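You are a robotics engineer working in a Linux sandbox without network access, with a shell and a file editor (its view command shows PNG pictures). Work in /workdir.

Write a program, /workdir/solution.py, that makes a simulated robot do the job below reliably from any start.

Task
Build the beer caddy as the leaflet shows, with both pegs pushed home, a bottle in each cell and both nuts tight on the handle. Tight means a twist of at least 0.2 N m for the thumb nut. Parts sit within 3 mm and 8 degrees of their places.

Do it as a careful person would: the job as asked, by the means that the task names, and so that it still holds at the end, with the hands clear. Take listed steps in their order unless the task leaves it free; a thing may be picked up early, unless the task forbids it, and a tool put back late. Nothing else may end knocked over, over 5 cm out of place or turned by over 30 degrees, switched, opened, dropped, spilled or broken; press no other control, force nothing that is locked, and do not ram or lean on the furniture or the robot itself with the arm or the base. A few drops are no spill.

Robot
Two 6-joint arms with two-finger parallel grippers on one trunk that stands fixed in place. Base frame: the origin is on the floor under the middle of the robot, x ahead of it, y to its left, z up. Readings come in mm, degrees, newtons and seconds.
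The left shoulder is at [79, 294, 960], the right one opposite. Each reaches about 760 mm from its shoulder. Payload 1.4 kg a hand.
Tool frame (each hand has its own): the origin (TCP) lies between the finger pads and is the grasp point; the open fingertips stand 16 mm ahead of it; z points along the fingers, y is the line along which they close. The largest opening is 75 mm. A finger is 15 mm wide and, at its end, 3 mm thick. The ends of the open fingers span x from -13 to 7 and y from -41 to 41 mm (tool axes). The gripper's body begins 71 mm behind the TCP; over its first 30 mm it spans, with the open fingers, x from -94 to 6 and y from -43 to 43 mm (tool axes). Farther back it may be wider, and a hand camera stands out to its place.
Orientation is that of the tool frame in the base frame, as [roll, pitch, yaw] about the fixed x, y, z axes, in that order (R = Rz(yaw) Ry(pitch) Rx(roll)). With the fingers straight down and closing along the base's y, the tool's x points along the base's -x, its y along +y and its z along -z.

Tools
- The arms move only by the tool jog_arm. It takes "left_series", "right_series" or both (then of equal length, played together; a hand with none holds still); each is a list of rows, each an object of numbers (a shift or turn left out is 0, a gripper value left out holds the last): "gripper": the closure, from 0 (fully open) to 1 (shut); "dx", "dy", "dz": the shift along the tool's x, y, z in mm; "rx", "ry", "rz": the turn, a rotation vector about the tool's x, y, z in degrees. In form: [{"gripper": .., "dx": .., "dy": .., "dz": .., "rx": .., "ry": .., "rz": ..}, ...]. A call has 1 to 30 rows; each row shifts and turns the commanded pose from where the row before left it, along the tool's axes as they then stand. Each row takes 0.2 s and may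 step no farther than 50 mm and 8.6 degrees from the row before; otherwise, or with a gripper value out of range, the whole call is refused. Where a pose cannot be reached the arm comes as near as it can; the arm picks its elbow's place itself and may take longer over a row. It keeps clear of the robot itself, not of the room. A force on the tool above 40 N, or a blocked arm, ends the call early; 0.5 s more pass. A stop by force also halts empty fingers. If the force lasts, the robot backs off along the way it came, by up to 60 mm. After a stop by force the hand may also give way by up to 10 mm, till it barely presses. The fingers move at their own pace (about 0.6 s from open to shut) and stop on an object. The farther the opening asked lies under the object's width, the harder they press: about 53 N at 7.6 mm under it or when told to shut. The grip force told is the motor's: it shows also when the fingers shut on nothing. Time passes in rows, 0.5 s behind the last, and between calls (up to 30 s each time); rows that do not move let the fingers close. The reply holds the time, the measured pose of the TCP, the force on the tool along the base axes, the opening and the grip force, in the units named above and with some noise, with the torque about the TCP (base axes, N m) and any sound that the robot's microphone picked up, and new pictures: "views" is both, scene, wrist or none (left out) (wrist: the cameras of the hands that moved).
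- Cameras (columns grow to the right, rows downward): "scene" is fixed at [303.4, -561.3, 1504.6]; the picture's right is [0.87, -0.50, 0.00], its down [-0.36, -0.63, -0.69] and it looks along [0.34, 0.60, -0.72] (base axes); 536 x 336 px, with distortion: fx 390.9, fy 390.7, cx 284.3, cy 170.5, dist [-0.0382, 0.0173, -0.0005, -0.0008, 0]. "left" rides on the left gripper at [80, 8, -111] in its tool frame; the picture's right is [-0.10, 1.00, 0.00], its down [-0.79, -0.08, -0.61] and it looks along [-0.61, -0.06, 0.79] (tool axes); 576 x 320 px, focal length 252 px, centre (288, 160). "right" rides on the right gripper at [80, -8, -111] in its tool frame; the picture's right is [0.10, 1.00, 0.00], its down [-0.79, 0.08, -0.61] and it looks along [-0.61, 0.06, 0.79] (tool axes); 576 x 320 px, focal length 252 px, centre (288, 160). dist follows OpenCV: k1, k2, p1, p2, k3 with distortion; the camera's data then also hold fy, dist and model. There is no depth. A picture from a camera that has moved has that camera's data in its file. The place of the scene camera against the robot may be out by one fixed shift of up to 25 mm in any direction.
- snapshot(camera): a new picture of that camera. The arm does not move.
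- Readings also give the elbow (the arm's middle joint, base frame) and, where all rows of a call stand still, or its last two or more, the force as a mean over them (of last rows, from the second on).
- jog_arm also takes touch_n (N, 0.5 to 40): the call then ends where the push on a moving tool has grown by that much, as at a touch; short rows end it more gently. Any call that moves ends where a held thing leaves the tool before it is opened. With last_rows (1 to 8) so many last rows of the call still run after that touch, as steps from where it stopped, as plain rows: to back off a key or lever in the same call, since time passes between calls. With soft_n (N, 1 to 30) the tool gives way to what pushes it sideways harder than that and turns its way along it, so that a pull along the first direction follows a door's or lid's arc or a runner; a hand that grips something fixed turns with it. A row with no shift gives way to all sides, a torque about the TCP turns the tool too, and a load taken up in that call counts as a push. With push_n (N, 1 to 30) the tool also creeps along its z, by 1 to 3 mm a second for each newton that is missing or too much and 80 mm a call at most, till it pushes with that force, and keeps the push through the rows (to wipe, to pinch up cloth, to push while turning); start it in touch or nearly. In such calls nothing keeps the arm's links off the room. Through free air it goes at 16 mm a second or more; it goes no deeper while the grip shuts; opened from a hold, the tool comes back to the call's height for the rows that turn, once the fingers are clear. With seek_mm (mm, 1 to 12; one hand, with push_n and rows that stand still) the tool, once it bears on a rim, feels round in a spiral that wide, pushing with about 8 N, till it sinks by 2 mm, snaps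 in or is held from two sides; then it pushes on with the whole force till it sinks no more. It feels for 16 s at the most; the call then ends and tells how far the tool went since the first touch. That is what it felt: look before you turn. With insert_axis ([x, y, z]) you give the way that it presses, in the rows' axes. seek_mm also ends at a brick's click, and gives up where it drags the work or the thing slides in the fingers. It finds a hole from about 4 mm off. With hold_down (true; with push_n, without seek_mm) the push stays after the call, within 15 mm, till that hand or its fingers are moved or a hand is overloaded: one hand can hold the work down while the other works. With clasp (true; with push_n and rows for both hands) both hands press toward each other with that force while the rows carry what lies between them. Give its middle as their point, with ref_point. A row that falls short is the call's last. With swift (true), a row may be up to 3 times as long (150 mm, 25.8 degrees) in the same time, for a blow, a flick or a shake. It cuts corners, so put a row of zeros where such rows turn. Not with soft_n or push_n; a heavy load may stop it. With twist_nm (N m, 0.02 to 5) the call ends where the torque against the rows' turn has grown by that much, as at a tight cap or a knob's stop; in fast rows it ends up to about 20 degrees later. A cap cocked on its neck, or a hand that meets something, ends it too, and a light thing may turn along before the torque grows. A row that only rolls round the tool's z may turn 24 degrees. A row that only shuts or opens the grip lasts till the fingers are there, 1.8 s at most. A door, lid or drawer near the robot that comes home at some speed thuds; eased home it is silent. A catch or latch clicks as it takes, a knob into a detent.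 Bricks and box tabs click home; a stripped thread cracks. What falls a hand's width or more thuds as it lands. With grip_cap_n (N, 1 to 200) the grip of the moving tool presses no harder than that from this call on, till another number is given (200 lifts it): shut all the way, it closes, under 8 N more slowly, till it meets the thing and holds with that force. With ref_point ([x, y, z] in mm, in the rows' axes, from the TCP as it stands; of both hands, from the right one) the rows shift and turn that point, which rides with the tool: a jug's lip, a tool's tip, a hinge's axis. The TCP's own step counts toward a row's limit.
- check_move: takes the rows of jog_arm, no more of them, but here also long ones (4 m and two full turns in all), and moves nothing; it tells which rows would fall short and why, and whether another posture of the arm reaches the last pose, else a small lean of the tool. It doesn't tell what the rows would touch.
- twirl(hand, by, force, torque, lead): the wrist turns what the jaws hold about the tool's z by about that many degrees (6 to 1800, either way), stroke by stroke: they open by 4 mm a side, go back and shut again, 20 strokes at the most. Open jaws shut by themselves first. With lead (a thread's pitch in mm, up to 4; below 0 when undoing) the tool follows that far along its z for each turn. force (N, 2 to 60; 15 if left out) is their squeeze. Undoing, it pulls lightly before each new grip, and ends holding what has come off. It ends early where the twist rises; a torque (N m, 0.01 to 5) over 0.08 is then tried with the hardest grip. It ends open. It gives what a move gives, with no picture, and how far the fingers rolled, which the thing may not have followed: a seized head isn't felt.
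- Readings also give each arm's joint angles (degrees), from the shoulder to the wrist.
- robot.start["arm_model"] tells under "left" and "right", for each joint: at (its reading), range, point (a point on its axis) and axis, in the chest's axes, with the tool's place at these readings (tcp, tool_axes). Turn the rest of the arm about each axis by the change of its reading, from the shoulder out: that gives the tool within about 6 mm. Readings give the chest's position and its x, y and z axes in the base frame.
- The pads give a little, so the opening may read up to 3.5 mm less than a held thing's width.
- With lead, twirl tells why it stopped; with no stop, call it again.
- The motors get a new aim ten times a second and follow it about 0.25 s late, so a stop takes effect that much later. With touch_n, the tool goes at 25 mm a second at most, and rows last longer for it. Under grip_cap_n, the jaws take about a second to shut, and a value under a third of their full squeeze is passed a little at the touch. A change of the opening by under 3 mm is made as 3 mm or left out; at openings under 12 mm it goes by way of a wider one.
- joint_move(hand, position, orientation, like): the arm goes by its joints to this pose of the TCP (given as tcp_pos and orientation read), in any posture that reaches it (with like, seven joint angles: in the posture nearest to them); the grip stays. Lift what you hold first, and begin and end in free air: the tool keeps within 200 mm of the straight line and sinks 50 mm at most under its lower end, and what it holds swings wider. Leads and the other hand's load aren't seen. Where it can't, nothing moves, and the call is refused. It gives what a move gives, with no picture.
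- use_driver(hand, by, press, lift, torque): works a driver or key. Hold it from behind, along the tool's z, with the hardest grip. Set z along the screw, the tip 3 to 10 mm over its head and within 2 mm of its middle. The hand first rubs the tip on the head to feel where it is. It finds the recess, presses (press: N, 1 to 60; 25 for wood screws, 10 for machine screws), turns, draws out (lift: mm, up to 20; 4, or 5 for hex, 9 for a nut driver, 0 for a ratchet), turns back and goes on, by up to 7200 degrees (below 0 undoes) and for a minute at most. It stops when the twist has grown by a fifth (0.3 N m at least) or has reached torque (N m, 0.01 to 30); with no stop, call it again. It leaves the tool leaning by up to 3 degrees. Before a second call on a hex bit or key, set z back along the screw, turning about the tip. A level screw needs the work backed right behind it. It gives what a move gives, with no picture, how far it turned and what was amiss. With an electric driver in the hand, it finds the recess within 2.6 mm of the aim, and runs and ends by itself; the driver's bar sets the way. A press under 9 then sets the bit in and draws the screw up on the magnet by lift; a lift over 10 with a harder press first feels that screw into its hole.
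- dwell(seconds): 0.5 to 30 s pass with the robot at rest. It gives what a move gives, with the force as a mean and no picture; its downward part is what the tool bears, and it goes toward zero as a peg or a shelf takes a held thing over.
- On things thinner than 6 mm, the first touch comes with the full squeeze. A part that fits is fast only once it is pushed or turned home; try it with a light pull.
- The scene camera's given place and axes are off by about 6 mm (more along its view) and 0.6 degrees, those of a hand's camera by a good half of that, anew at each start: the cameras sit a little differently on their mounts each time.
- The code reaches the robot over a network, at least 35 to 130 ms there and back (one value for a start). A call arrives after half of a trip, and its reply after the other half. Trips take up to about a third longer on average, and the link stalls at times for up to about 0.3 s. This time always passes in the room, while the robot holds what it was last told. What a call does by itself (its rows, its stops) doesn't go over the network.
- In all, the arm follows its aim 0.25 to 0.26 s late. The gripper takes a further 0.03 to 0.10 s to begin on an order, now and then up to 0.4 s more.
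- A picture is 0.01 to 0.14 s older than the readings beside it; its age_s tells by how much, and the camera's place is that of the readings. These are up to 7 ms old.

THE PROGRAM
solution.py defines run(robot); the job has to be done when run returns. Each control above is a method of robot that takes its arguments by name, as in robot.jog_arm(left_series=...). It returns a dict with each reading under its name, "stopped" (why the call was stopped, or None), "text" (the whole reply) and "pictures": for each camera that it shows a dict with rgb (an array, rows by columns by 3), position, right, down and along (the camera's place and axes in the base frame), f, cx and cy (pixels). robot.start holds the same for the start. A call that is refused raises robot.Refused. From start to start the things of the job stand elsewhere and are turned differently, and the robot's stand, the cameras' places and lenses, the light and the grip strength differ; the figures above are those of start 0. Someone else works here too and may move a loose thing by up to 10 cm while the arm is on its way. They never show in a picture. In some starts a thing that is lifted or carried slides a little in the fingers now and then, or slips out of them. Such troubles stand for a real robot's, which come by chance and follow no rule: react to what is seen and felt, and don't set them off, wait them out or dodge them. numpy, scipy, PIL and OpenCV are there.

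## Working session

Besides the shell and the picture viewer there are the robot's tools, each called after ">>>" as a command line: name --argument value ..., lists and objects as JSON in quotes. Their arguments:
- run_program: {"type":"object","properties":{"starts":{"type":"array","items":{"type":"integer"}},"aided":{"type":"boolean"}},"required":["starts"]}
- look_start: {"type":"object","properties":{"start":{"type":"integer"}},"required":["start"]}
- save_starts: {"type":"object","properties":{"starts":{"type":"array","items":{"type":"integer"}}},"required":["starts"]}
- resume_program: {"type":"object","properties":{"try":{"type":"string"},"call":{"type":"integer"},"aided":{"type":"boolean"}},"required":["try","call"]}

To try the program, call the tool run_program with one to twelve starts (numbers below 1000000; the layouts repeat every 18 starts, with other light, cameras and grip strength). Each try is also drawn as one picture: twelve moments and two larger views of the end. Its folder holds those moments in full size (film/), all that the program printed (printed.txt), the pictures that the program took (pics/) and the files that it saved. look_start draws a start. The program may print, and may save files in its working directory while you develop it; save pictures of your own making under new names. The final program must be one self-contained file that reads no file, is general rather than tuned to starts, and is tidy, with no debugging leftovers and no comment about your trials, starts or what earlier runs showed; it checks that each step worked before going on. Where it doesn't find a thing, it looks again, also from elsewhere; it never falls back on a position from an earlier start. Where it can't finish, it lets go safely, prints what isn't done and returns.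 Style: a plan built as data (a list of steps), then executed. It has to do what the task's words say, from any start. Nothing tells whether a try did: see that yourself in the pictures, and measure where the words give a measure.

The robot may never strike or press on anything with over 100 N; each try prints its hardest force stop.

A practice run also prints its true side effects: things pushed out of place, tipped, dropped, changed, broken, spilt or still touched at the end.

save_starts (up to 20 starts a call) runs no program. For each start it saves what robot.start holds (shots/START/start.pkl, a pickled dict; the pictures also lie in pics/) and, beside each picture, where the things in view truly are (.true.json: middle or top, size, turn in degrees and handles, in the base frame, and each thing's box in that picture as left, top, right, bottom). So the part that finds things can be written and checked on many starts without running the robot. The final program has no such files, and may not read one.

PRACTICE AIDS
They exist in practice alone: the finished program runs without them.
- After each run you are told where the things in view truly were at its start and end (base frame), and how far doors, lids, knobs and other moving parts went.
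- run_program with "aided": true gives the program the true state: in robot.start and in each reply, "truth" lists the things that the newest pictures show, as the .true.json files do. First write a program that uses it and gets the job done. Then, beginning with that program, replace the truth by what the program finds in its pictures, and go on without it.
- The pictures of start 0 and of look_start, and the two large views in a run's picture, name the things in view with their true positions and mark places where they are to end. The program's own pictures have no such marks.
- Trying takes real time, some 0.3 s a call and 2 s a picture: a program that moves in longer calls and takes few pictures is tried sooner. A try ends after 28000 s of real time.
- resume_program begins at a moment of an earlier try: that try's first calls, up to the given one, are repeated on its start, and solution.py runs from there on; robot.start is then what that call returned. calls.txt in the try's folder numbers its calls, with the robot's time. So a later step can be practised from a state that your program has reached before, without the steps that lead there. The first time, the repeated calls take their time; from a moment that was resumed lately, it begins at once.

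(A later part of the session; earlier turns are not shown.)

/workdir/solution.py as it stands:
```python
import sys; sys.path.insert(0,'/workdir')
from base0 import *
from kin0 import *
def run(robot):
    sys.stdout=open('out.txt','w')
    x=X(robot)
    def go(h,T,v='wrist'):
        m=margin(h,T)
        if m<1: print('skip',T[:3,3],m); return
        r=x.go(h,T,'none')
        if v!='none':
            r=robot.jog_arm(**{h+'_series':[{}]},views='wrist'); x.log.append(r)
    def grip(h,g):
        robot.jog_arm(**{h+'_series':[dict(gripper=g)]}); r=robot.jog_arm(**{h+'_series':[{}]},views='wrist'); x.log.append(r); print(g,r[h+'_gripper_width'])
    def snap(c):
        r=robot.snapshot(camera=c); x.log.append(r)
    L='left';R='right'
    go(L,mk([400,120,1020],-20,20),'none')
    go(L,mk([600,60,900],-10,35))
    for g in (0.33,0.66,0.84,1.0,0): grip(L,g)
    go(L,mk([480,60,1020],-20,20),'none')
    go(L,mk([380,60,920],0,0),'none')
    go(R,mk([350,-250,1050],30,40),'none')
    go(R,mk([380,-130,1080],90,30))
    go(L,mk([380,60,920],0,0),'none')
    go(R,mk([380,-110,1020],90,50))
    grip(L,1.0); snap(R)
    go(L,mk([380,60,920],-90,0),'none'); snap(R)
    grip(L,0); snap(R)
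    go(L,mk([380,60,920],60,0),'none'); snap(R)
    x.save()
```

View /workdir/v/a.png

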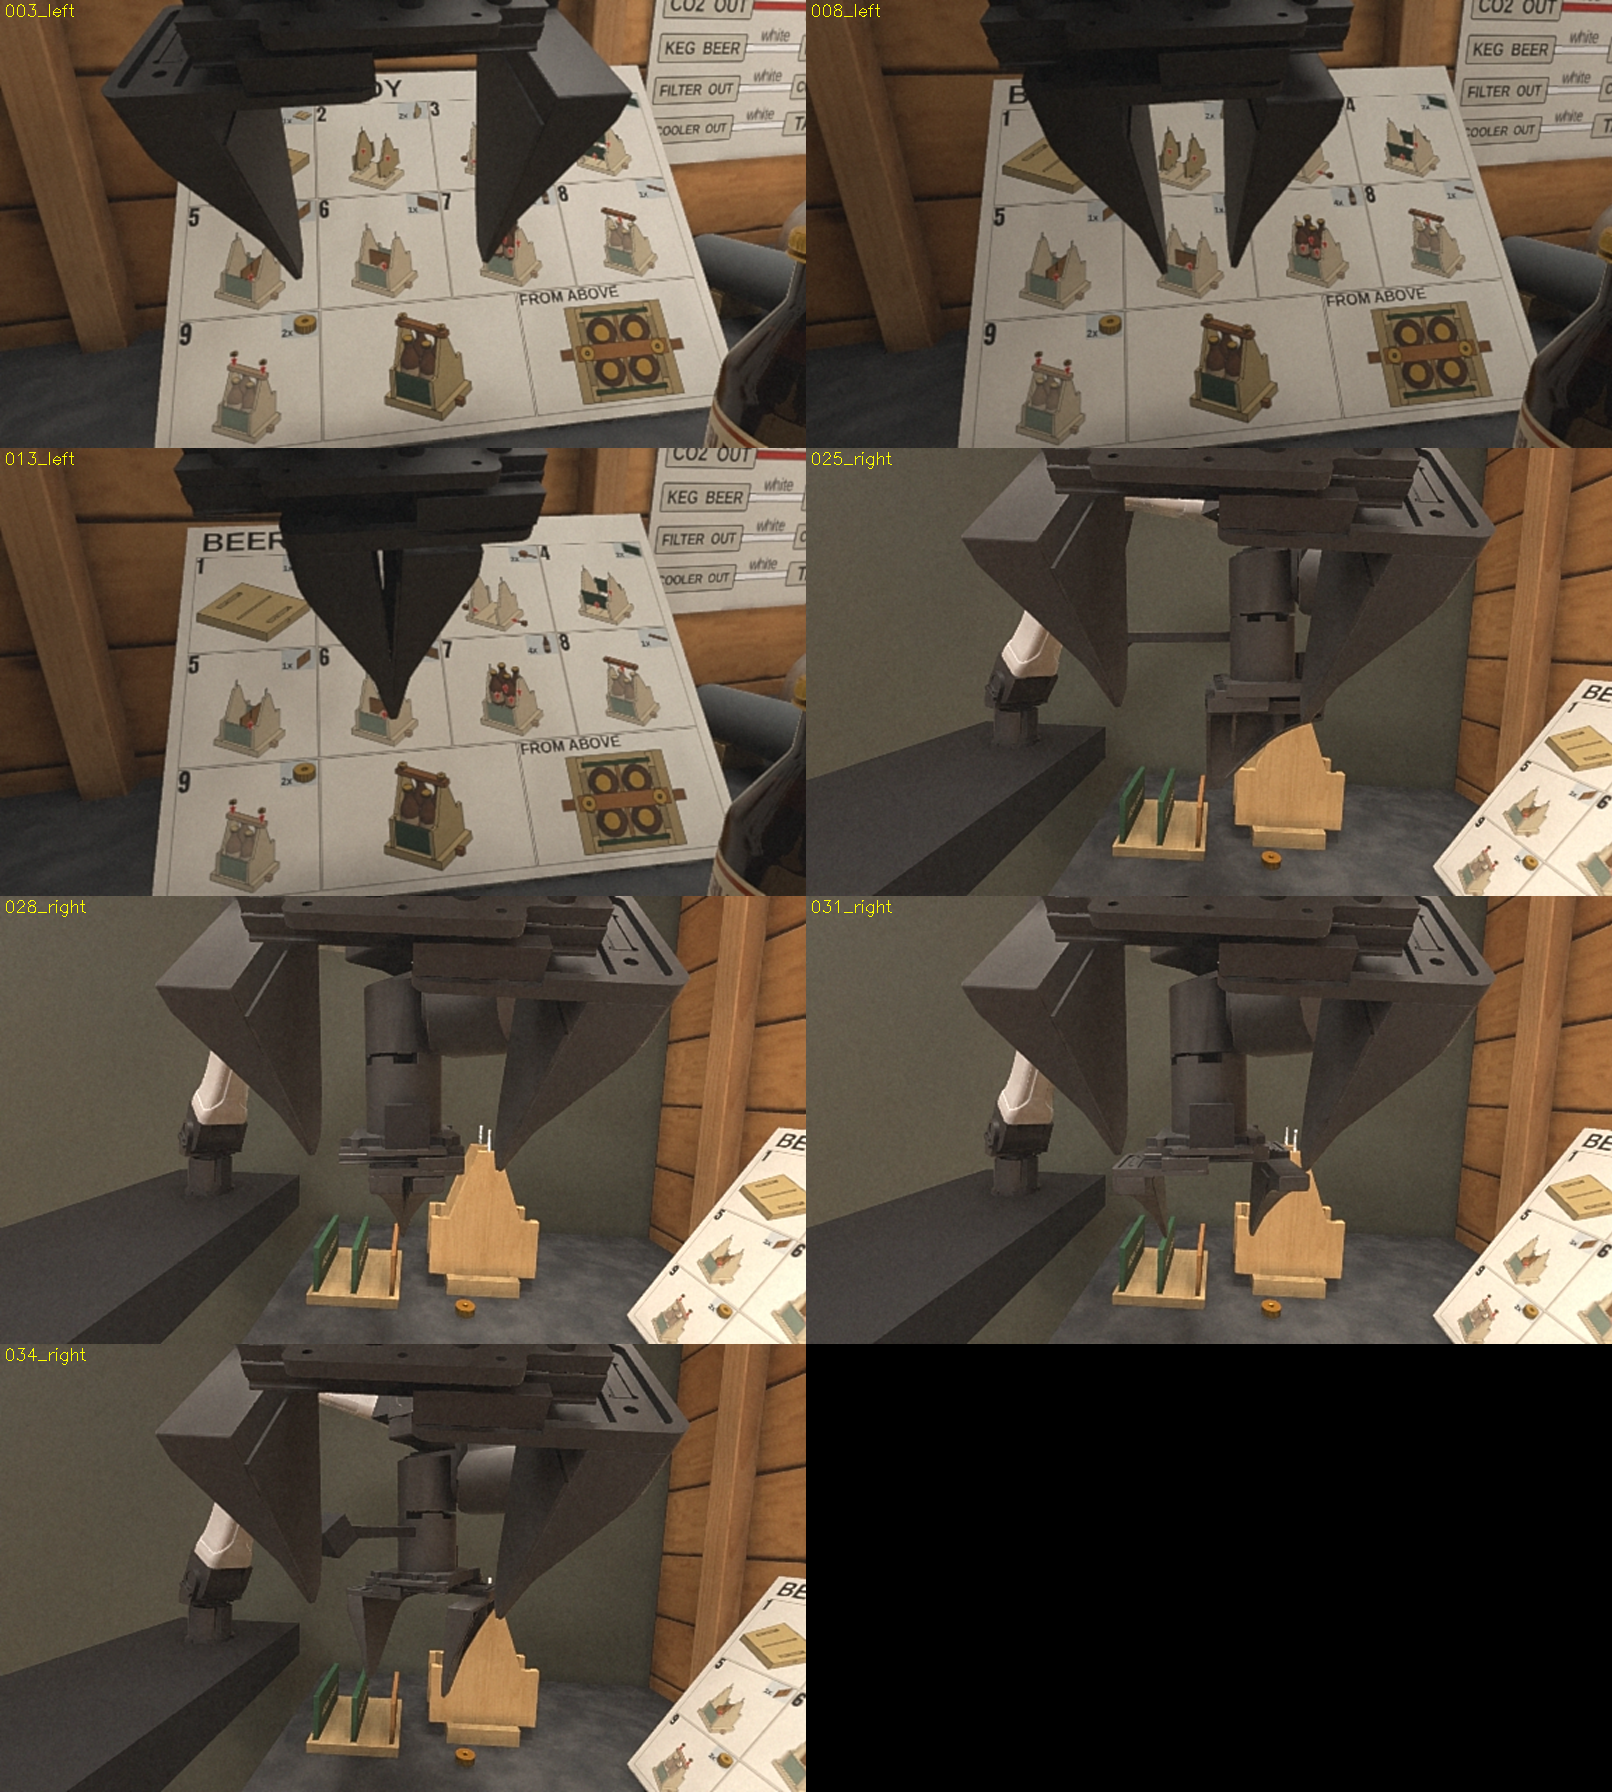

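```bash
mkdir -p /workdir/src; cd /workdir; cat > src/p1_geometry.py <<'E'
import itertools
from collections import namedtuple

import cv2
import numpy as np
from scipy.spatial import ConvexHull
from scipy.spatial.transform import Rotation

HANDS = ("left", "right")
BENCH_Z = 740.0
UP = np.array([0.0, 0.0, 1.0])


class Trouble(Exception):
    """A step did not work out; the message tells what was seen or felt."""


# ---------------------------------------------------------------- geometry (mm and degrees)

def rot(axis, degrees):
    c, s = np.cos(np.radians(degrees)), np.sin(np.radians(degrees))
    if axis == "x":
        return np.array([[1, 0, 0], [0, c, -s], [0, s, c]])
    if axis == "y":
        return np.array([[c, 0, s], [0, 1, 0], [-s, 0, c]])
    return np.array([[c, -s, 0], [s, c, 0], [0, 0, 1]])


def frame(position=(0, 0, 0), rotation=None):
    pose = np.eye(4)
    pose[:3, 3] = position
    if rotation is not None:
        pose[:3, :3] = rotation
    return pose


def flat(x, y, z, yaw=0.0):
    return frame((x, y, z), rot("z", yaw))


def inv(pose):
    return frame(-pose[:3, :3].T @ pose[:3, 3], pose[:3, :3].T)


def apply(pose, points):
    return np.asarray(points, float) @ pose[:3, :3].T + pose[:3, 3]


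def shifted(pose, offset):
    return frame(pose[:3, 3] + offset, pose[:3, :3])


def from_rotvec(degrees):
    return cv2.Rodrigues(np.radians(np.asarray(degrees, float)))[0]


def to_rotvec(rotation):
    return Rotation.from_matrix(rotation).as_rotvec(degrees=True)


def difference(a, b):
    """Shift and turn, along the base's axes, that lead from pose a to pose b."""
    return b[:3, 3] - a[:3, 3], to_rotvec(b[:3, :3] @ a[:3, :3].T)


def between(a, b, share):
    shift, turn = difference(a, b)
    return frame(a[:3, 3] + share * shift, from_rotvec(share * turn) @ a[:3, :3])


def turned_about(pose, point, turn):
    rotation = from_rotvec(turn)
    return frame(point + rotation @ (pose[:3, 3] - point), rotation @ pose[:3, :3])


def yaw_of(pose):
    return np.degrees(np.arctan2(pose[1, 0], pose[0, 0]))


def tilt_of(pose):
    return np.degrees(np.arccos(np.clip(pose[2, 2], -1, 1)))


def wrap(degrees, period=360.0):
    return (degrees + period / 2) % period - period / 2


def norm(vector):
    return float(np.linalg.norm(vector))


def unit(vectors):
    return vectors / np.maximum(np.linalg.norm(vectors, axis=-1, keepdims=True), 1e-9)


def pointing(yaw=0.0, pitch=0.0, roll=0.0):
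    """Tool axes with the fingers down, then swung forward by pitch and turned by yaw."""
    return rot("z", yaw) @ rot("y", -pitch) @ rot("x", roll) @ np.diag([-1.0, 1.0, -1.0])


# ---------------------------------------------------------------- the arms' kinematics

JOINT_LOW = np.array([-148.0, -88.0, 2.0, -88.0, 2.0, -118.0])
JOINT_HIGH = np.array([173.0, 118.0, 175.0, 88.0, 178.0, 118.0])
FLANGE_TO_TOOL = np.array([[0.0, 0.0, 1.0], [0.0, 1.0, 0.0], [-1.0, 0.0, 0.0]])
WRIST_TO_TCP = np.array([166.3, 0.0, -44.0])
UPPER_ARM, FOREARM, WRIST_LINK = 264.0, np.array([245.0, 0.0, 60.0]), 74.0


def side_of(hand):
    return 1.0 if hand == "left" else -1.0


def other(hand):
    return HANDS[hand == "left"]


def arm_base(hand):
    return np.array([60.0, 300.0 * side_of(hand), 960.0])


def chain(hand, q):
    """The tool's pose, and each joint's place and axis, at the joint angles q."""
    s = side_of(hand)
    r1 = rot("z", -s * q[0])
    r2 = r1 @ rot("y", q[1])
    r3 = r2 @ rot("y", q[2] - 90)
    r4 = r3 @ rot("y", q[3])
    r5 = r4 @ rot("z", s * (q[4] - 90))
    r6 = r5 @ rot("x", -s * q[5])
    base = arm_base(hand)
    shoulder = base + 20 * r1[:, 0]
    elbow = shoulder + UPPER_ARM * r2[:, 2]
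    bend = elbow + r3 @ FOREARM
    wrist = bend + WRIST_LINK * r4[:, 0]
    tool = frame(wrist + r6 @ WRIST_TO_TCP, r6 @ FLANGE_TO_TOOL)
    places = np.array([base, shoulder, elbow, bend, wrist, wrist])
    axes = np.array([-s * UP, r1[:, 1], r1[:, 1], r1[:, 1], s * r4[:, 2], -s * r5[:, 0]])
    return tool, places, axes


def tool_at(hand, q):
    return chain(hand, q)[0]


def joints_for(hand, tool):
    """Joint angles for a pose of the tool; beyond the reach, those of the straight arm."""
    s = side_of(hand)
    flange = tool[:3, :3] @ FLANGE_TO_TOOL.T
    wrist = tool[:3, 3] - flange @ WRIST_TO_TCP - arm_base(hand)
    swing = np.degrees(np.arctan2(wrist[1], wrist[0]))
    local = rot("z", -swing) @ flange
    side = np.degrees(np.arcsin(np.clip(local[1, 0], -1, 1)))
    dip = np.arctan2(-local[2, 0], local[0, 0])
    rest = (rot("y", np.degrees(dip)) @ rot("z", side)).T @ local
    roll = np.degrees(np.arctan2(rest[2, 1], rest[1, 1]))
    out = np.hypot(wrist[0], wrist[1]) - 20 - WRIST_LINK * np.cos(dip)
    up = wrist[2] + WRIST_LINK * np.sin(dip)
    a, b, d = UPPER_ARM, norm(FOREARM), max(np.hypot(out, up), 20.0)
    lean = np.arctan2(out, up) - np.arccos(np.clip((a * a + d * d - b * b) / (2 * a * d), -1, 1))
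    elbow = np.arccos(np.clip((d * d - a * a - b * b) / (2 * a * b), -1, 1)) + np.arctan2(60, 245)
    q2, q3 = np.degrees(lean), np.degrees(elbow)
    return np.array([-s * swing, q2, q3, np.degrees(dip) - q2 - q3 + 90, 90 + s * side, -s * roll])


def joint_room(q):
    """Degrees that are left to the nearest joint stop or to a straight elbow."""
    room = np.minimum(q - JOINT_LOW, JOINT_HIGH - q)
    room[2] = min(room[2], (q[2] - 24.0) / 2)
    return room.min()
E
cat > src/p2_shapes.py <<'E'


# ---------------------------------------------------------------- shapes of the things

# Materials, with how warm (log red/blue) and how green (log green/red) each one looks.
GREY, PALE, BROWN, GREEN, BRASS, STEEL, GLASS, HOLE, ROBOT, UNKNOWN = range(10)
HUES = np.array([[0, 0], [0.7, -0.2], [1.0, -0.5], [-0.3, 0.6], [1.4, -0.3],
                 [0, 0], [0.2, -0.1], [0.7, -0.2], [0, 0], [0, 0]], float)

Solid = namedtuple("Solid", "corners normals offsets material")


def solid(corners, material):
    corners = np.asarray(corners, float)
    planes = ConvexHull(corners).equations
    planes = planes[np.unique(np.round(planes, 3) + 0.0, axis=0, return_index=True)[1]]
    return Solid(corners, planes[:, :3], -planes[:, 3], material)


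def lift(outline, axis, level):
    """Points in space for an outline that is drawn across the given axis."""
    return np.insert(np.asarray(outline, float), axis, level, axis=1)


def ring(radius, count=12, centre=(0, 0)):
    angles = np.arange(count) * 2 * np.pi / count
    return np.array(centre) + radius * np.c_[np.cos(angles), np.sin(angles)]


def rectangle(a0, a1, b0, b1):
    return [(a0, b0), (a1, b0), (a1, b1), (a0, b1)]


class Shape:
    """A thing as convex solids, with the straight edges and round outlines a camera may see."""

    def __init__(self, spacing=5.0):
        self.spacing = spacing
        self.solids, self.lines, self.rounds = [], [], []

    def outline(self, points):
        self.lines += list(zip(points, np.roll(points, -1, axis=0)))

    def prism(self, outline, axis, low, high, material, edges=True):
        bottom, top = lift(outline, axis, low), lift(outline, axis, high)
        self.solids.append(solid(np.vstack([bottom, top]), material))
        if edges:
            self.outline(bottom)
            self.outline(top)
            self.lines += list(zip(bottom, top))
        return self

    def box(self, x, y, z, material, edges=True):
        return self.prism(rectangle(*x, *y), 2, *z, material, edges)

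    def hole(self, outline, axis, level):
        """The dark mouth of a hole or slot in a face."""
        self.prism(outline, axis, level - 0.03, level + 0.03, HOLE, edges=False)
        self.outline(lift(outline, axis, level))
        return self

    def turned(self, profile, axis, material, rims=()):
        """A round piece from (level, radius) pairs; rims are the indices of its sharp circles."""
        for (z0, r0), (z1, r1) in zip(profile, profile[1:]):
            ends = [lift(ring(r0), axis, z0), lift(ring(r1), axis, z1)]
            self.solids.append(solid(np.vstack(ends), material))
            self.rounds.append((axis, z0, r0, z1, r1))
        for level, radius in (profile[i] for i in rims):
            self.outline(lift(ring(radius * 1.005, 20), axis, level))
        return self

    def inside(self, points):
        hit = np.zeros(points.shape[:-1], bool)
        for piece in self.solids:
            hit |= (points @ piece.normals.T <= piece.offsets).all(-1)
        return hit

    def finish(self):
        """Spreads points along the edges, leaving out seams between the solids."""
        self.corners = np.vstack([piece.corners for piece in self.solids])
        points, tangents, labels = [np.zeros((0, 3))], [np.zeros((0, 3))], [np.zeros(0, int)]
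        for label, (a, b) in enumerate(self.lines):
            count = max(1, round(norm(b - a) / self.spacing))
            points.append(a + np.outer((np.arange(count) + 0.5) / count, b - a))
            tangents.append(np.tile(unit(b - a), (count, 1)))
            labels.append(np.full(count, label))
        points, tangents, labels = np.vstack(points), np.vstack(tangents), np.concatenate(labels)
        across = unit(np.cross(tangents, [0.31, 0.53, 0.79]))
        around = ring(0.4, 16) @ np.stack([across, np.cross(tangents, across)], axis=1)
        filled = self.inside(points[:, None] + around).sum(1)
        mouths = np.zeros(len(points), bool)
        for piece in self.solids:
            if piece.material == HOLE:
                mouths |= (points @ piece.normals.T <= piece.offsets + 0.1).all(1)
        keep = mouths | ((filled != 8) & (filled < 15))
        self.points, self.tangents, self.labels = points[keep], tangents[keep], labels[keep]
        return self

    def edge_points(self, eye):
        """Edge points, their directions and their edges' numbers, as seen from a point."""
        points, tangents, labels = [self.points], [self.tangents], [self.labels]
        for number, (axis, z0, r0, z1, r1) in enumerate(self.rounds):
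            seen, slope = np.delete(eye, axis), (r1 - r0) / (z1 - z0)
            cosine = (r0 + slope * (eye[axis] - z0)) / max(norm(seen), 1e-6)
            if abs(cosine) >= 1:
                continue
            count = max(1, round((z1 - z0) / self.spacing))
            for way in (0, 1):
                angle = np.arctan2(seen[1], seen[0]) + (2 * way - 1) * np.arccos(cosine)
                out = np.array([[np.cos(angle), np.sin(angle)]])
                a, b = lift(r0 * out, axis, z0)[0], lift(r1 * out, axis, z1)[0]
                points.append(a + np.outer((np.arange(count) + 0.5) / count, b - a))
                tangents.append(np.tile(unit(b - a), (count, 1)))
                labels.append(np.full(count, len(self.lines) + 2 * number + way))
        return np.vstack(points), np.vstack(tangents), np.concatenate(labels)


def span(size, middle=0.0):
    return middle - size / 2, middle + size / 2
E
cat > src/p3_sight.py <<'E'


# ---------------------------------------------------------------- matching edges in a picture

class View:
    """A hand camera's picture with its lens data."""

    def __init__(self, picture):
        self.rgb = np.asarray(picture["rgb"])
        self.image = cv2.GaussianBlur(self.rgb.astype(np.float32), (0, 0), 0.5)
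        self.f = float(picture["f"])
        self.centre = np.array([picture["cx"] - 0.5, picture["cy"] - 0.5])
        self.size = np.array(self.rgb.shape[1::-1])
        axes = np.c_[picture["right"], picture["down"], picture["along"]]
        self.told = frame(picture["position"], Rotation.from_matrix(axes).as_matrix())

    def project(self, points):
        return self.centre + self.f * points[..., :2] / np.maximum(points[..., 2:], 1.0)

    def rays(self, pixels):
        plane = (np.asarray(pixels, float) - self.centre) / self.f
        return np.concatenate([plane, np.ones(plane.shape[:-1] + (1,))], axis=-1)

    def holds(self, pixels, border=3):
        return ((pixels >= border) & (pixels <= self.size - 1 - border)).all(-1)


Hits = namedtuple("Hits", "depth owner material normal offset")


def cast(view, camera, bodies, pixels):
    """What the rays through these pixels meet first among the (shape, pose) bodies."""
    rays = view.rays(pixels)
    count = len(rays)
    fall = rays @ camera[2, :3]
    depth = np.where(fall < -0.05, (BENCH_Z - 3 - camera[2, 3]) / np.minimum(fall, -0.05), 1e5)
    owner, material = np.full(count, -1), np.where(depth < 700, GREY, UNKNOWN)
    normal, offset = np.zeros((count, 3)), np.zeros(count)
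    to_camera = inv(camera)
    for number, (shape, pose) in enumerate(bodies):
        pose = to_camera @ pose
        near = within(view, apply(pose, shape.corners), pixels, np.arange(count))
        for piece in shape.solids if len(near) else ():
            some = within(view, apply(pose, piece.corners), pixels, near)
            if not len(some):
                continue
            normals = piece.normals @ pose[:3, :3].T
            offsets = piece.offsets + normals @ pose[:3, 3]
            rate = rays[some] @ normals.T
            cross = offsets / np.where(np.abs(rate) < 1e-9, 1e-9, rate)
            entries = np.where(rate < 0, cross, -1e9)
            face = entries.argmax(1)
            entry = entries[np.arange(len(some)), face]
            met = (entry < np.where(rate >= 0, cross, 1e9).min(1)) & (entry > 5) & (entry < depth[some])
            some, face = some[met], face[met]
            depth[some], owner[some], material[some] = entry[met], number, piece.material
            normal[some], offset[some] = normals[face], offsets[face]
    return Hits(depth, owner, material, normal, offset)


def within(view, corners, pixels, chosen):
    """Those of the chosen pixels that fall into the box round some corners' images."""
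    if corners[:, 2].max() < 5:
        return chosen[:0]
    if corners[:, 2].min() < 5:
        return chosen
    image = view.project(corners)
    low, high, some = image.min(0), image.max(0), pixels[chosen]
    return chosen[(some[:, 0] >= low[0]) & (some[:, 0] <= high[0]) & (some[:, 1] >= low[1]) & (some[:, 1] <= high[1])]


class Edges:
    """The points on the bodies' edges that a view should show, and the edges found near them."""

    STEP = 0.5

    def __init__(self, view, camera, bodies, wanted):
        self.view = view
        parts = [(np.zeros((0, 3)), np.zeros((0, 3)), np.zeros(0, int), np.zeros(0, int))]
        for number in wanted:
            shape, pose = bodies[number]
            pose = inv(camera) @ pose
            points, tangents, labels = shape.edge_points(inv(pose)[:3, 3])
            parts.append((apply(pose, points), tangents @ pose[:3, :3].T, labels, np.full(len(labels), number)))
        points, tangents, self.label, self.body = (np.concatenate(column) for column in zip(*parts))
        self.pixel = view.project(points)
        along = view.project(points + tangents) - self.pixel
        self.across = unit(along)[:, ::-1] * [1, -1]
        self.depth, self.point = points[:, 2], apply(camera, points)
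        pull = np.c_[self.across, -(self.across * points[:, :2]).sum(1) / np.maximum(self.depth, 1)]
        self.pull = pull @ camera[:3, :3].T * (view.f / np.maximum(self.depth, 1))[:, None]
        spacing = np.array([shape.spacing for shape, _ in bodies])[self.body]
        self.length = np.minimum(np.linalg.norm(along, axis=1) * spacing, 6.0)
        self.keep((self.depth > 30) & view.holds(self.pixel) & (self.length > 0.7))
        self.sort_out(camera, bodies)

    def keep(self, chosen):
        for name, value in vars(self).items():
            if isinstance(value, np.ndarray):
                setattr(self, name, value[chosen])

    def sort_out(self, camera, bodies):
        """Drops hidden points, and notes which materials meet at the others."""
        steps = np.array([-3.0, -0.9, 0.0, 0.9, 3.0])
        pixels = self.pixel[:, None] + steps[:, None] * self.across[:, None]
        hits = cast(self.view, camera, bodies, pixels.reshape(-1, 2))
        depth, owner, material, normal, offset = (
            column.reshape(len(pixels), 5, *column.shape[1:]) for column in hits)

        def alike(a, b):
            facing = (normal[:, a] * normal[:, b]).sum(1)
            level = (facing > 0.999) & (np.abs(offset[:, a] - offset[:, b]) < 1)
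            curved = (facing > 0.8) & (facing <= 0.999) & (owner[:, a] == owner[:, b])
            return (material[:, a] == material[:, b]) & (level | curved | (owner[:, [a, b]] < 0).all(1))

        foreign = (owner != self.body[:, None]) & (depth < self.depth[:, None] - 8)
        shown = (depth[:, 2] > self.depth - 1.5) & ~foreign.any(1) & ~alike(1, 3)
        shown &= (owner[:, [1, 3]] == self.body[:, None]).any(1)
        self.sides = material[:, [1, 3]]
        self.outer = self.sides[:, 0] != self.sides[:, 1]
        crowded = ~(alike(0, 1) & alike(3, 4))
        contrast = (material[:, 0] != material[:, 1]) | (material[:, 3] != material[:, 4])
        shown &= self.outer | ~contrast
        self.weight = self.length / 5 * np.where(self.outer, 1.0, 0.5) * np.where(crowded, 0.4, 1.0)
        self.keep(shown)

    def measure(self, reach):
        """Finds the colour steps across each point, as far out as reach (pixels)."""
        steps = np.arange(-reach - 3, reach + 3.01, self.STEP)
        along = self.across[:, ::-1] * [-1, 1]
        line = self.pixel[:, None] + steps[:, None] * self.across[:, None]
        colour = sum(cv2.remap(self.view.image, (line + t * along[:, None]).astype(np.float32), None,
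                               cv2.INTER_LINEAR, borderMode=cv2.BORDER_REPLICATE)
                     for t in (-1.8, -0.6, 0.6, 1.8)) / 4
        slope = np.linalg.norm(colour[:, 2:] - colour[:, :-2], axis=2)[:, 4:-4]
        before, middle, after = slope[:, :-2], slope[:, 1:-1], slope[:, 2:]
        peak = (middle > before) & (middle >= after)
        fine = 0.5 * (before - after) / np.minimum(before - 2 * middle + after, -1e-6)
        self.place = steps[6:-6] + self.STEP * np.clip(fine, -0.5, 0.5)
        logs = np.log(colour + 12)
        change = logs[:, 10:-2] - logs[:, 2:-10]
        self.brighter = change.mean(2)
        hue = np.stack([change[..., 0] - change[..., 2], change[..., 1] - change[..., 0]], axis=2)
        due = HUES[self.sides[:, 1]] - HUES[self.sides[:, 0]]
        size = (due ** 2).sum(1)
        share = (hue * due[:, None]).sum(2) / np.maximum(size, 0.01)[:, None]
        known = (size > 0.15) & (self.sides != UNKNOWN).all(1) & (self.sides != HOLE).all(1)
        fits = np.where(known[:, None], np.clip(share / 0.25, 0.05, 1), 1.0)
        dark = np.isin(self.sides, (HOLE, ROBOT, GLASS)).astype(float) @ [1, -1]
        fits *= np.where((dark[:, None] * self.brighter < 0) & ~known[:, None], 0.15, 1.0)
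        strength = middle / (colour[:, 6:-6].mean(2) + 25)
        self.merit = peak * fits * strength ** 2 / (strength ** 2 + 0.07 ** 2)
        self.merit *= np.sqrt(middle / np.maximum(cv2.dilate(middle, np.ones((1, 11))), 1e-6))
        self.merit *= self.view.holds(line[:, 6:-6], 1)

    def nearest(self, chosen, expected, width):
        """For the chosen points: the likeliest step near the expected place, and its worth."""
        worth = self.merit[chosen] * np.exp(-0.5 * ((self.place[chosen] - expected[:, None]) / width) ** 2)
        best = (np.arange(len(worth)), worth.argmax(1))
        return self.place[chosen][best], worth[best]

    def field(self, chosen, width):
        """The best step's worth for each place across the chosen points."""
        merit = self.merit[chosen]
        field = merit.copy()
        for k in range(1, min(int(5 * width) + 1, merit.shape[1])):
            fade = np.exp(-0.5 * (k * self.STEP / width) ** 2)
            field[:, k:] = np.maximum(field[:, k:], fade * merit[:, :-k])
            field[:, :-k] = np.maximum(field[:, :-k], fade * merit[:, k:])
        return np.pad(field, ((0, 0), (1, 1))).astype(np.float32)

    def search(self, chosen, start, effect, random):
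        """The best-fitting error, in standard deviations; effect gives its pixels per point."""
        if len(chosen) > 350:
            some = random.choice(len(chosen), 350, replace=False)
            chosen, start, effect = chosen[some], start[some], effect[some]
        _, sizes, ways = np.linalg.svd(effect / np.sqrt(len(chosen)), full_matrices=False)
        ways, sizes = ways[sizes > 0.3], sizes[sizes > 0.3]
        if not len(sizes) or sizes[0] < 0.8:
            return np.zeros(effect.shape[1])
        moves = (ways @ effect.T / self.STEP).astype(np.float32)
        weight = self.weight[chosen].astype(np.float32)
        scale = min(weight.sum(), 40.0) / weight.sum()
        tries = random.normal(size=(4000, len(sizes))) * random.uniform(0.4, 1.6, (4000, 1))
        widths = [w for w in (6.0, 4.0, 2.8, 2.0, 1.4, 1.0, 0.8) if w <= max(0.5 * sizes[0], 1.4)]
        for width in widths:
            field = self.field(chosen, width)
            middle = (start / self.STEP + field.shape[1] / 2).astype(np.float32)
            for _ in range(2):
                index = np.clip(tries.astype(np.float32) @ moves + middle, 0, field.shape[1] - 1).astype(int)
                score = scale * (field[np.arange(len(chosen)), index] @ weight) - 0.25 * (tries ** 2).sum(1)
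                best = tries[np.argsort(-score)[:30]]
                jitter = np.minimum(0.6 * width / sizes, 0.6) * random.uniform(0.1, 1, (900, 1))
                tries = np.vstack([best, np.repeat(best, 30, 0) + jitter * random.normal(size=(900, len(sizes)))])
        return best[0] @ ways

    def settle(self, chosen, start, effect, error, widths=(1.6, 1.2, 0.9, 0.7, 0.7)):
        """Refines an error by least squares; also gives each point's find and weight."""
        _, line = np.unique(self.body[chosen] * 1000 + self.label[chosen], return_inverse=True)
        for width in widths:
            found, worth = self.nearest(chosen, start + effect @ error, width)
            weight = self.weight[chosen] * worth
            weight = weight / (0.12 + 0.03 * np.bincount(line, weight)[line])
            weighted = effect.T * weight
            error = np.linalg.solve(np.eye(len(error)) + weighted @ effect, weighted @ (found - start))
        return error, found, weight

    def agreement(self, chosen, expected):
        """The share of the chosen points' outline that the picture shows where it is expected."""
        weight = self.weight[chosen] * np.where(self.outer[chosen], 1.0, 0.3)
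        return float(self.nearest(chosen, expected, 0.9)[1] @ weight / max(weight.sum(), 1e-6))
E
cat > build.py <<'E'
import glob,sys
src=''.join(open(f).read() for f in sorted(glob.glob('/workdir/src/p*.py')))
open('/workdir/core.py','w').write(src)
if len(sys.argv)>1:
    if sys.argv[1]=='final': open('/workdir/solution.py','w').write(src)
    else: open('/workdir/solution.py','w').write(src+'\n\n'+''.join(open('/workdir/dev/'+a+'.py').read()+'\n' for a in sys.argv[1:]))
E
mkdir -p dev; python3 build.py; python3 - <<'E'
import pickle; from core import *
np.set_printoptions(precision=1,suppress=True,linewidth=200)
L=pickle.load(open('runs/006_start5/log.pkl','rb'))
for r in L:
  for c,p in r.get('pictures',{}).items():
    if c+'_tcp_pos' in r:
        T=frame(r[c+'_tcp_pos'],Rotation.from_euler('xyz',r[c+'_orientation'],degrees=True).as_matrix())
        M=inv(T)@View(p).told; print(c,M[:3,3],np.round(M[:3,:3].T*1000).tolist(),p['f'],r[c+'_gripper_width'])
# triangulate finger corners from openings 75 and 26 (flipped 1.4x coords)
p=[r for r in L if r.get('pictures')][0]['pictures']['left']; v=View(p)
r=[r for r in L if r.get('pictures')][0]
T=frame(r['left_tcp_pos'],Rotation.from_euler('xyz',r['left_orientation'],degrees=True).as_matrix()); M=inv(T)@v.told
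def tri(a,b,sg):
    A=[];B=[]
    for (U,V),w in((a,37.5),(b,13)):
        d=unit(M[:3,:3]@v.rays([575.5-U/1.4,319.5-V/1.4])); o=M[:3,3]-[0,sg*w,0]
        P=np.eye(3)-np.outer(d,d); A.append(P);B.append(P@o)
    return np.linalg.lstsq(np.vstack(A),np.concatenate(B),rcond=None)[0]
print('tipA',tri((299,279),(1165-806,273),1),'tipB',tri((486,262),(1235-806,267),-1))
print('outerA',tri((103,93),(1022-806,82),1),'outerB',tri((632,95),(1343-806,100),-1))
print('kneeA',tri((150,157),(1050-806,147),1),'notchA',tri((227,150),(1128-806,143),1),'innerA',tri((282,103),(1148-806,101),1))
E
```

```text
left [  80.3    8.3 -111.8] [[-98.0, 995.0, 1.0], [-787.0, -77.0, -612.0], [-609.0, -61.0, 791.0]] 252.2 75.0
left [  80.3    8.5 -111.6] [[-98.0, 995.0, 1.0], [-787.0, -77.0, -612.0], [-609.0, -61.0, 791.0]] 252.2 50.0
left [  80.5    8.6 -111.7] [[-98.0, 995.0, 1.0], [-787.0, -77.0, -612.0], [-609.0, -61.0, 791.0]] 252.2 26.0
left [  80.4    8.5 -111.6] [[-98.0, 995.0, 1.0], [-787.0, -77.0, -612.0], [-609.0, -61.0, 791.0]] 252.2 12.0
left [  80.4    8.5 -111.6] [[-98.0, 995.0, 1.0], [-787.0, -77.0, -612.0], [-609.0, -61.0, 791.0]] 252.2 0.0
left [  80.5    8.5 -111.6] [[-98.0, 995.0, 1.0], [-787.0, -77.0, -612.0], [-609.0, -61.0, 791.0]] 252.2 75.0
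right [  79.9   -7.3 -111. ] [[97.0, 995.0, 1.0], [-788.0, 77.0, -611.0], [-609.0, 58.0, 791.0]] 252.2 75.0
left [  80.7    8.6 -111.3] [[-98.0, 995.0, -0.0], [-787.0, -78.0, -612.0], [-609.0, -60.0, 791.0]] 252.2 0.0
left [  81.2    7.4 -111.4] [[-99.0, 995.0, -0.0], [-786.0, -78.0, -613.0], [-610.0, -60.0, 790.0]] 252.2 74.8
tipA [ 5.7  6.2 16.1] tipB [ 5.   2.9 17. ]
outerA [  3.6  29.6 -68.4] outerB [  6.5 -19.1 -61.7]
kneeA [  2.7  30.4 -49.3] notchA [  4.7   9.4 -51.1] innerA [-52.1   7.8 -27.1]
```

```bash
cd /workdir; python3 - <<'E'
import cv2,numpy as np
p='runs/006_start5/pics/'
def f(n,b,s):
    im=cv2.imread(p+n)[::-1,::-1][b[1]:b[3],b[0]:b[2]].astype(np.float32)
    im=(np.clip(im/160,0,1)**0.6*255).astype(np.uint8)
    im=cv2.resize(im,None,fx=s,fy=s,interpolation=cv2.INTER_CUBIC)
    for x in range(-(-b[0]//20)*20,b[2],20):
        cv2.line(im,((x-b[0])*s,0),((x-b[0])*s,8),(0,255,255)); cv2.putText(im,str(x),((x-b[0])*s-10,20),0,0.35,(0,255,255))
    for y in range(-(-b[1]//20)*20,b[3],20):
        cv2.line(im,(0,(y-b[1])*s),(8,(y-b[1])*s),(0,255,255)); cv2.putText(im,str(y),(10,(y-b[1])*s+4),0,0.35,(0,255,255))
    return im
a=f('003_left.png',(60,0,460,210),4)
b=np.hstack([f('025_right.png',(230,60,390,250),3),f('031_right.png',(200,60,370,250),3),f('034_right.png',(210,60,410,250),3)])
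W=1600
cv2.imwrite('v/a.png',np.vstack([a,cv2.copyMakeBorder(b,0,0,0,W-b.shape[1],0)]))
E
```

```text
(no output)
```

View /workdir/v/a.png

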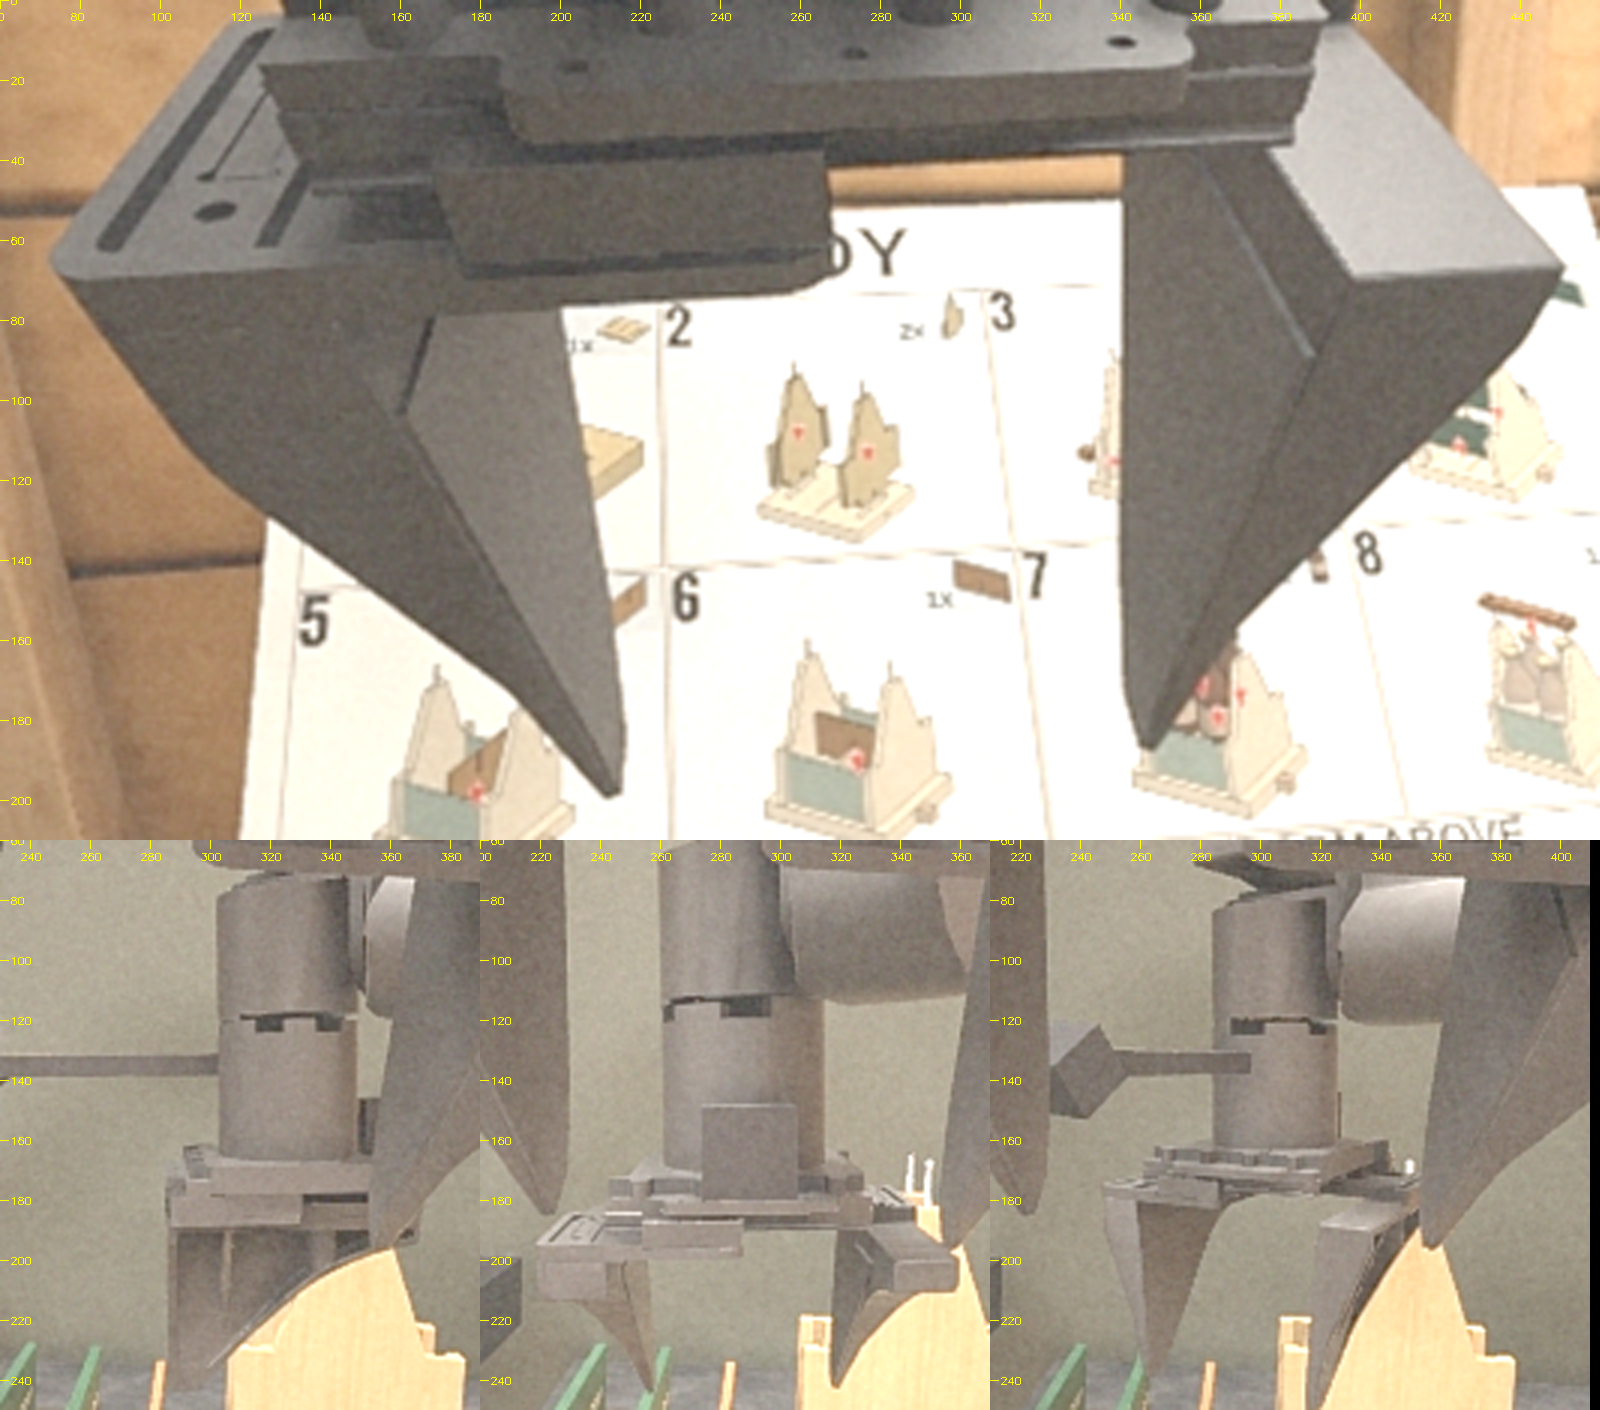

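```bash
cd /workdir; python3 - <<'E'
import pickle; from core import *
np.set_printoptions(precision=1,suppress=True,linewidth=200)
L=pickle.load(open('runs/006_start5/log.pkl','rb'))
r=[r for r in L if r.get('pictures')][0]; v=View(r['pictures']['left'])
T=frame(r['left_tcp_pos'],Rotation.from_euler('xyz',r['left_orientation'],degrees=True).as_matrix()); M=inv(T)@v.told
o=M[:3,3]-[0,4.5,0]
def bp(U,V,n,d):
    ray=M[:3,:3]@v.rays([575.5-U,319.5-V]); n=np.array(n,float)
    return o+ray*(d-n@o)/(n@ray)
for nm,sg,pts in(('A',1,[(72.5,65.5),(111.25,116.25),(188.75,173),(211.75,199.25),(215.25,198.25),(160,103),(168,80),(267,72),(266,38),(170,42)]),('B',-1,[(451.25,67),(440.5,83.75),(370,156.25),(348.25,187),(345.5,187),(389,90),(398,70),(125,17),(390,5)])):
    print(nm,[ (bp(U,V,[1,0,0],6)-[0,sg*37.5,0])[1:].round(1).tolist() for U,V in pts])
for nm,sg,pts in(('A',1,[(216.5,185),(214,160),(208,125),(200,77.5)]),('B',-1,[(341,172.5),(340.3,140),(340.5,100),(340.5,38.75)])):
    print(nm,[ (bp(U,V,[0,sg,0.06],37.5+0.96)-[0,sg*37.5,0]).round(1).tolist() for U,V in pts])
print(bp(395,7,[0,0,1],-66),bp(122,5,[0,0,1],-70),bp(377,38,[0,0,1],-66))
E
```

```text
A [[23.5, -69.5], [23.2, -49.3], [7.3, -11.1], [2.6, 15.8], [0.5, 15.0], [4.2, -53.8], [-1.8, -62.8], [-34.1, -63.7], [-34.5, -75.0], [-6.9, -75.1]]
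B [[-23.9, -61.6], [-23.4, -54.7], [-7.3, -13.2], [-1.7, 15.1], [0.0, 14.9], [-4.0, -53.3], [-4.5, -61.6], [77.1, -82.3], [5.3, -82.5]]
A [[-2.1, 0.1, 13.8], [-14.3, 0.6, 5.5], [-27.8, 1.6, -10.0], [-45.2, 2.7, -29.5]]
B [[-5.1, -0.0, 15.9], [-20.1, -0.8, 2.7], [-36.7, -1.8, -14.5], [-61.2, -3.3, -39.1]]
[-33.8 -54.  -66. ] [-36.2  58.9 -70. ] [ -8.1 -37.7 -66. ]
```

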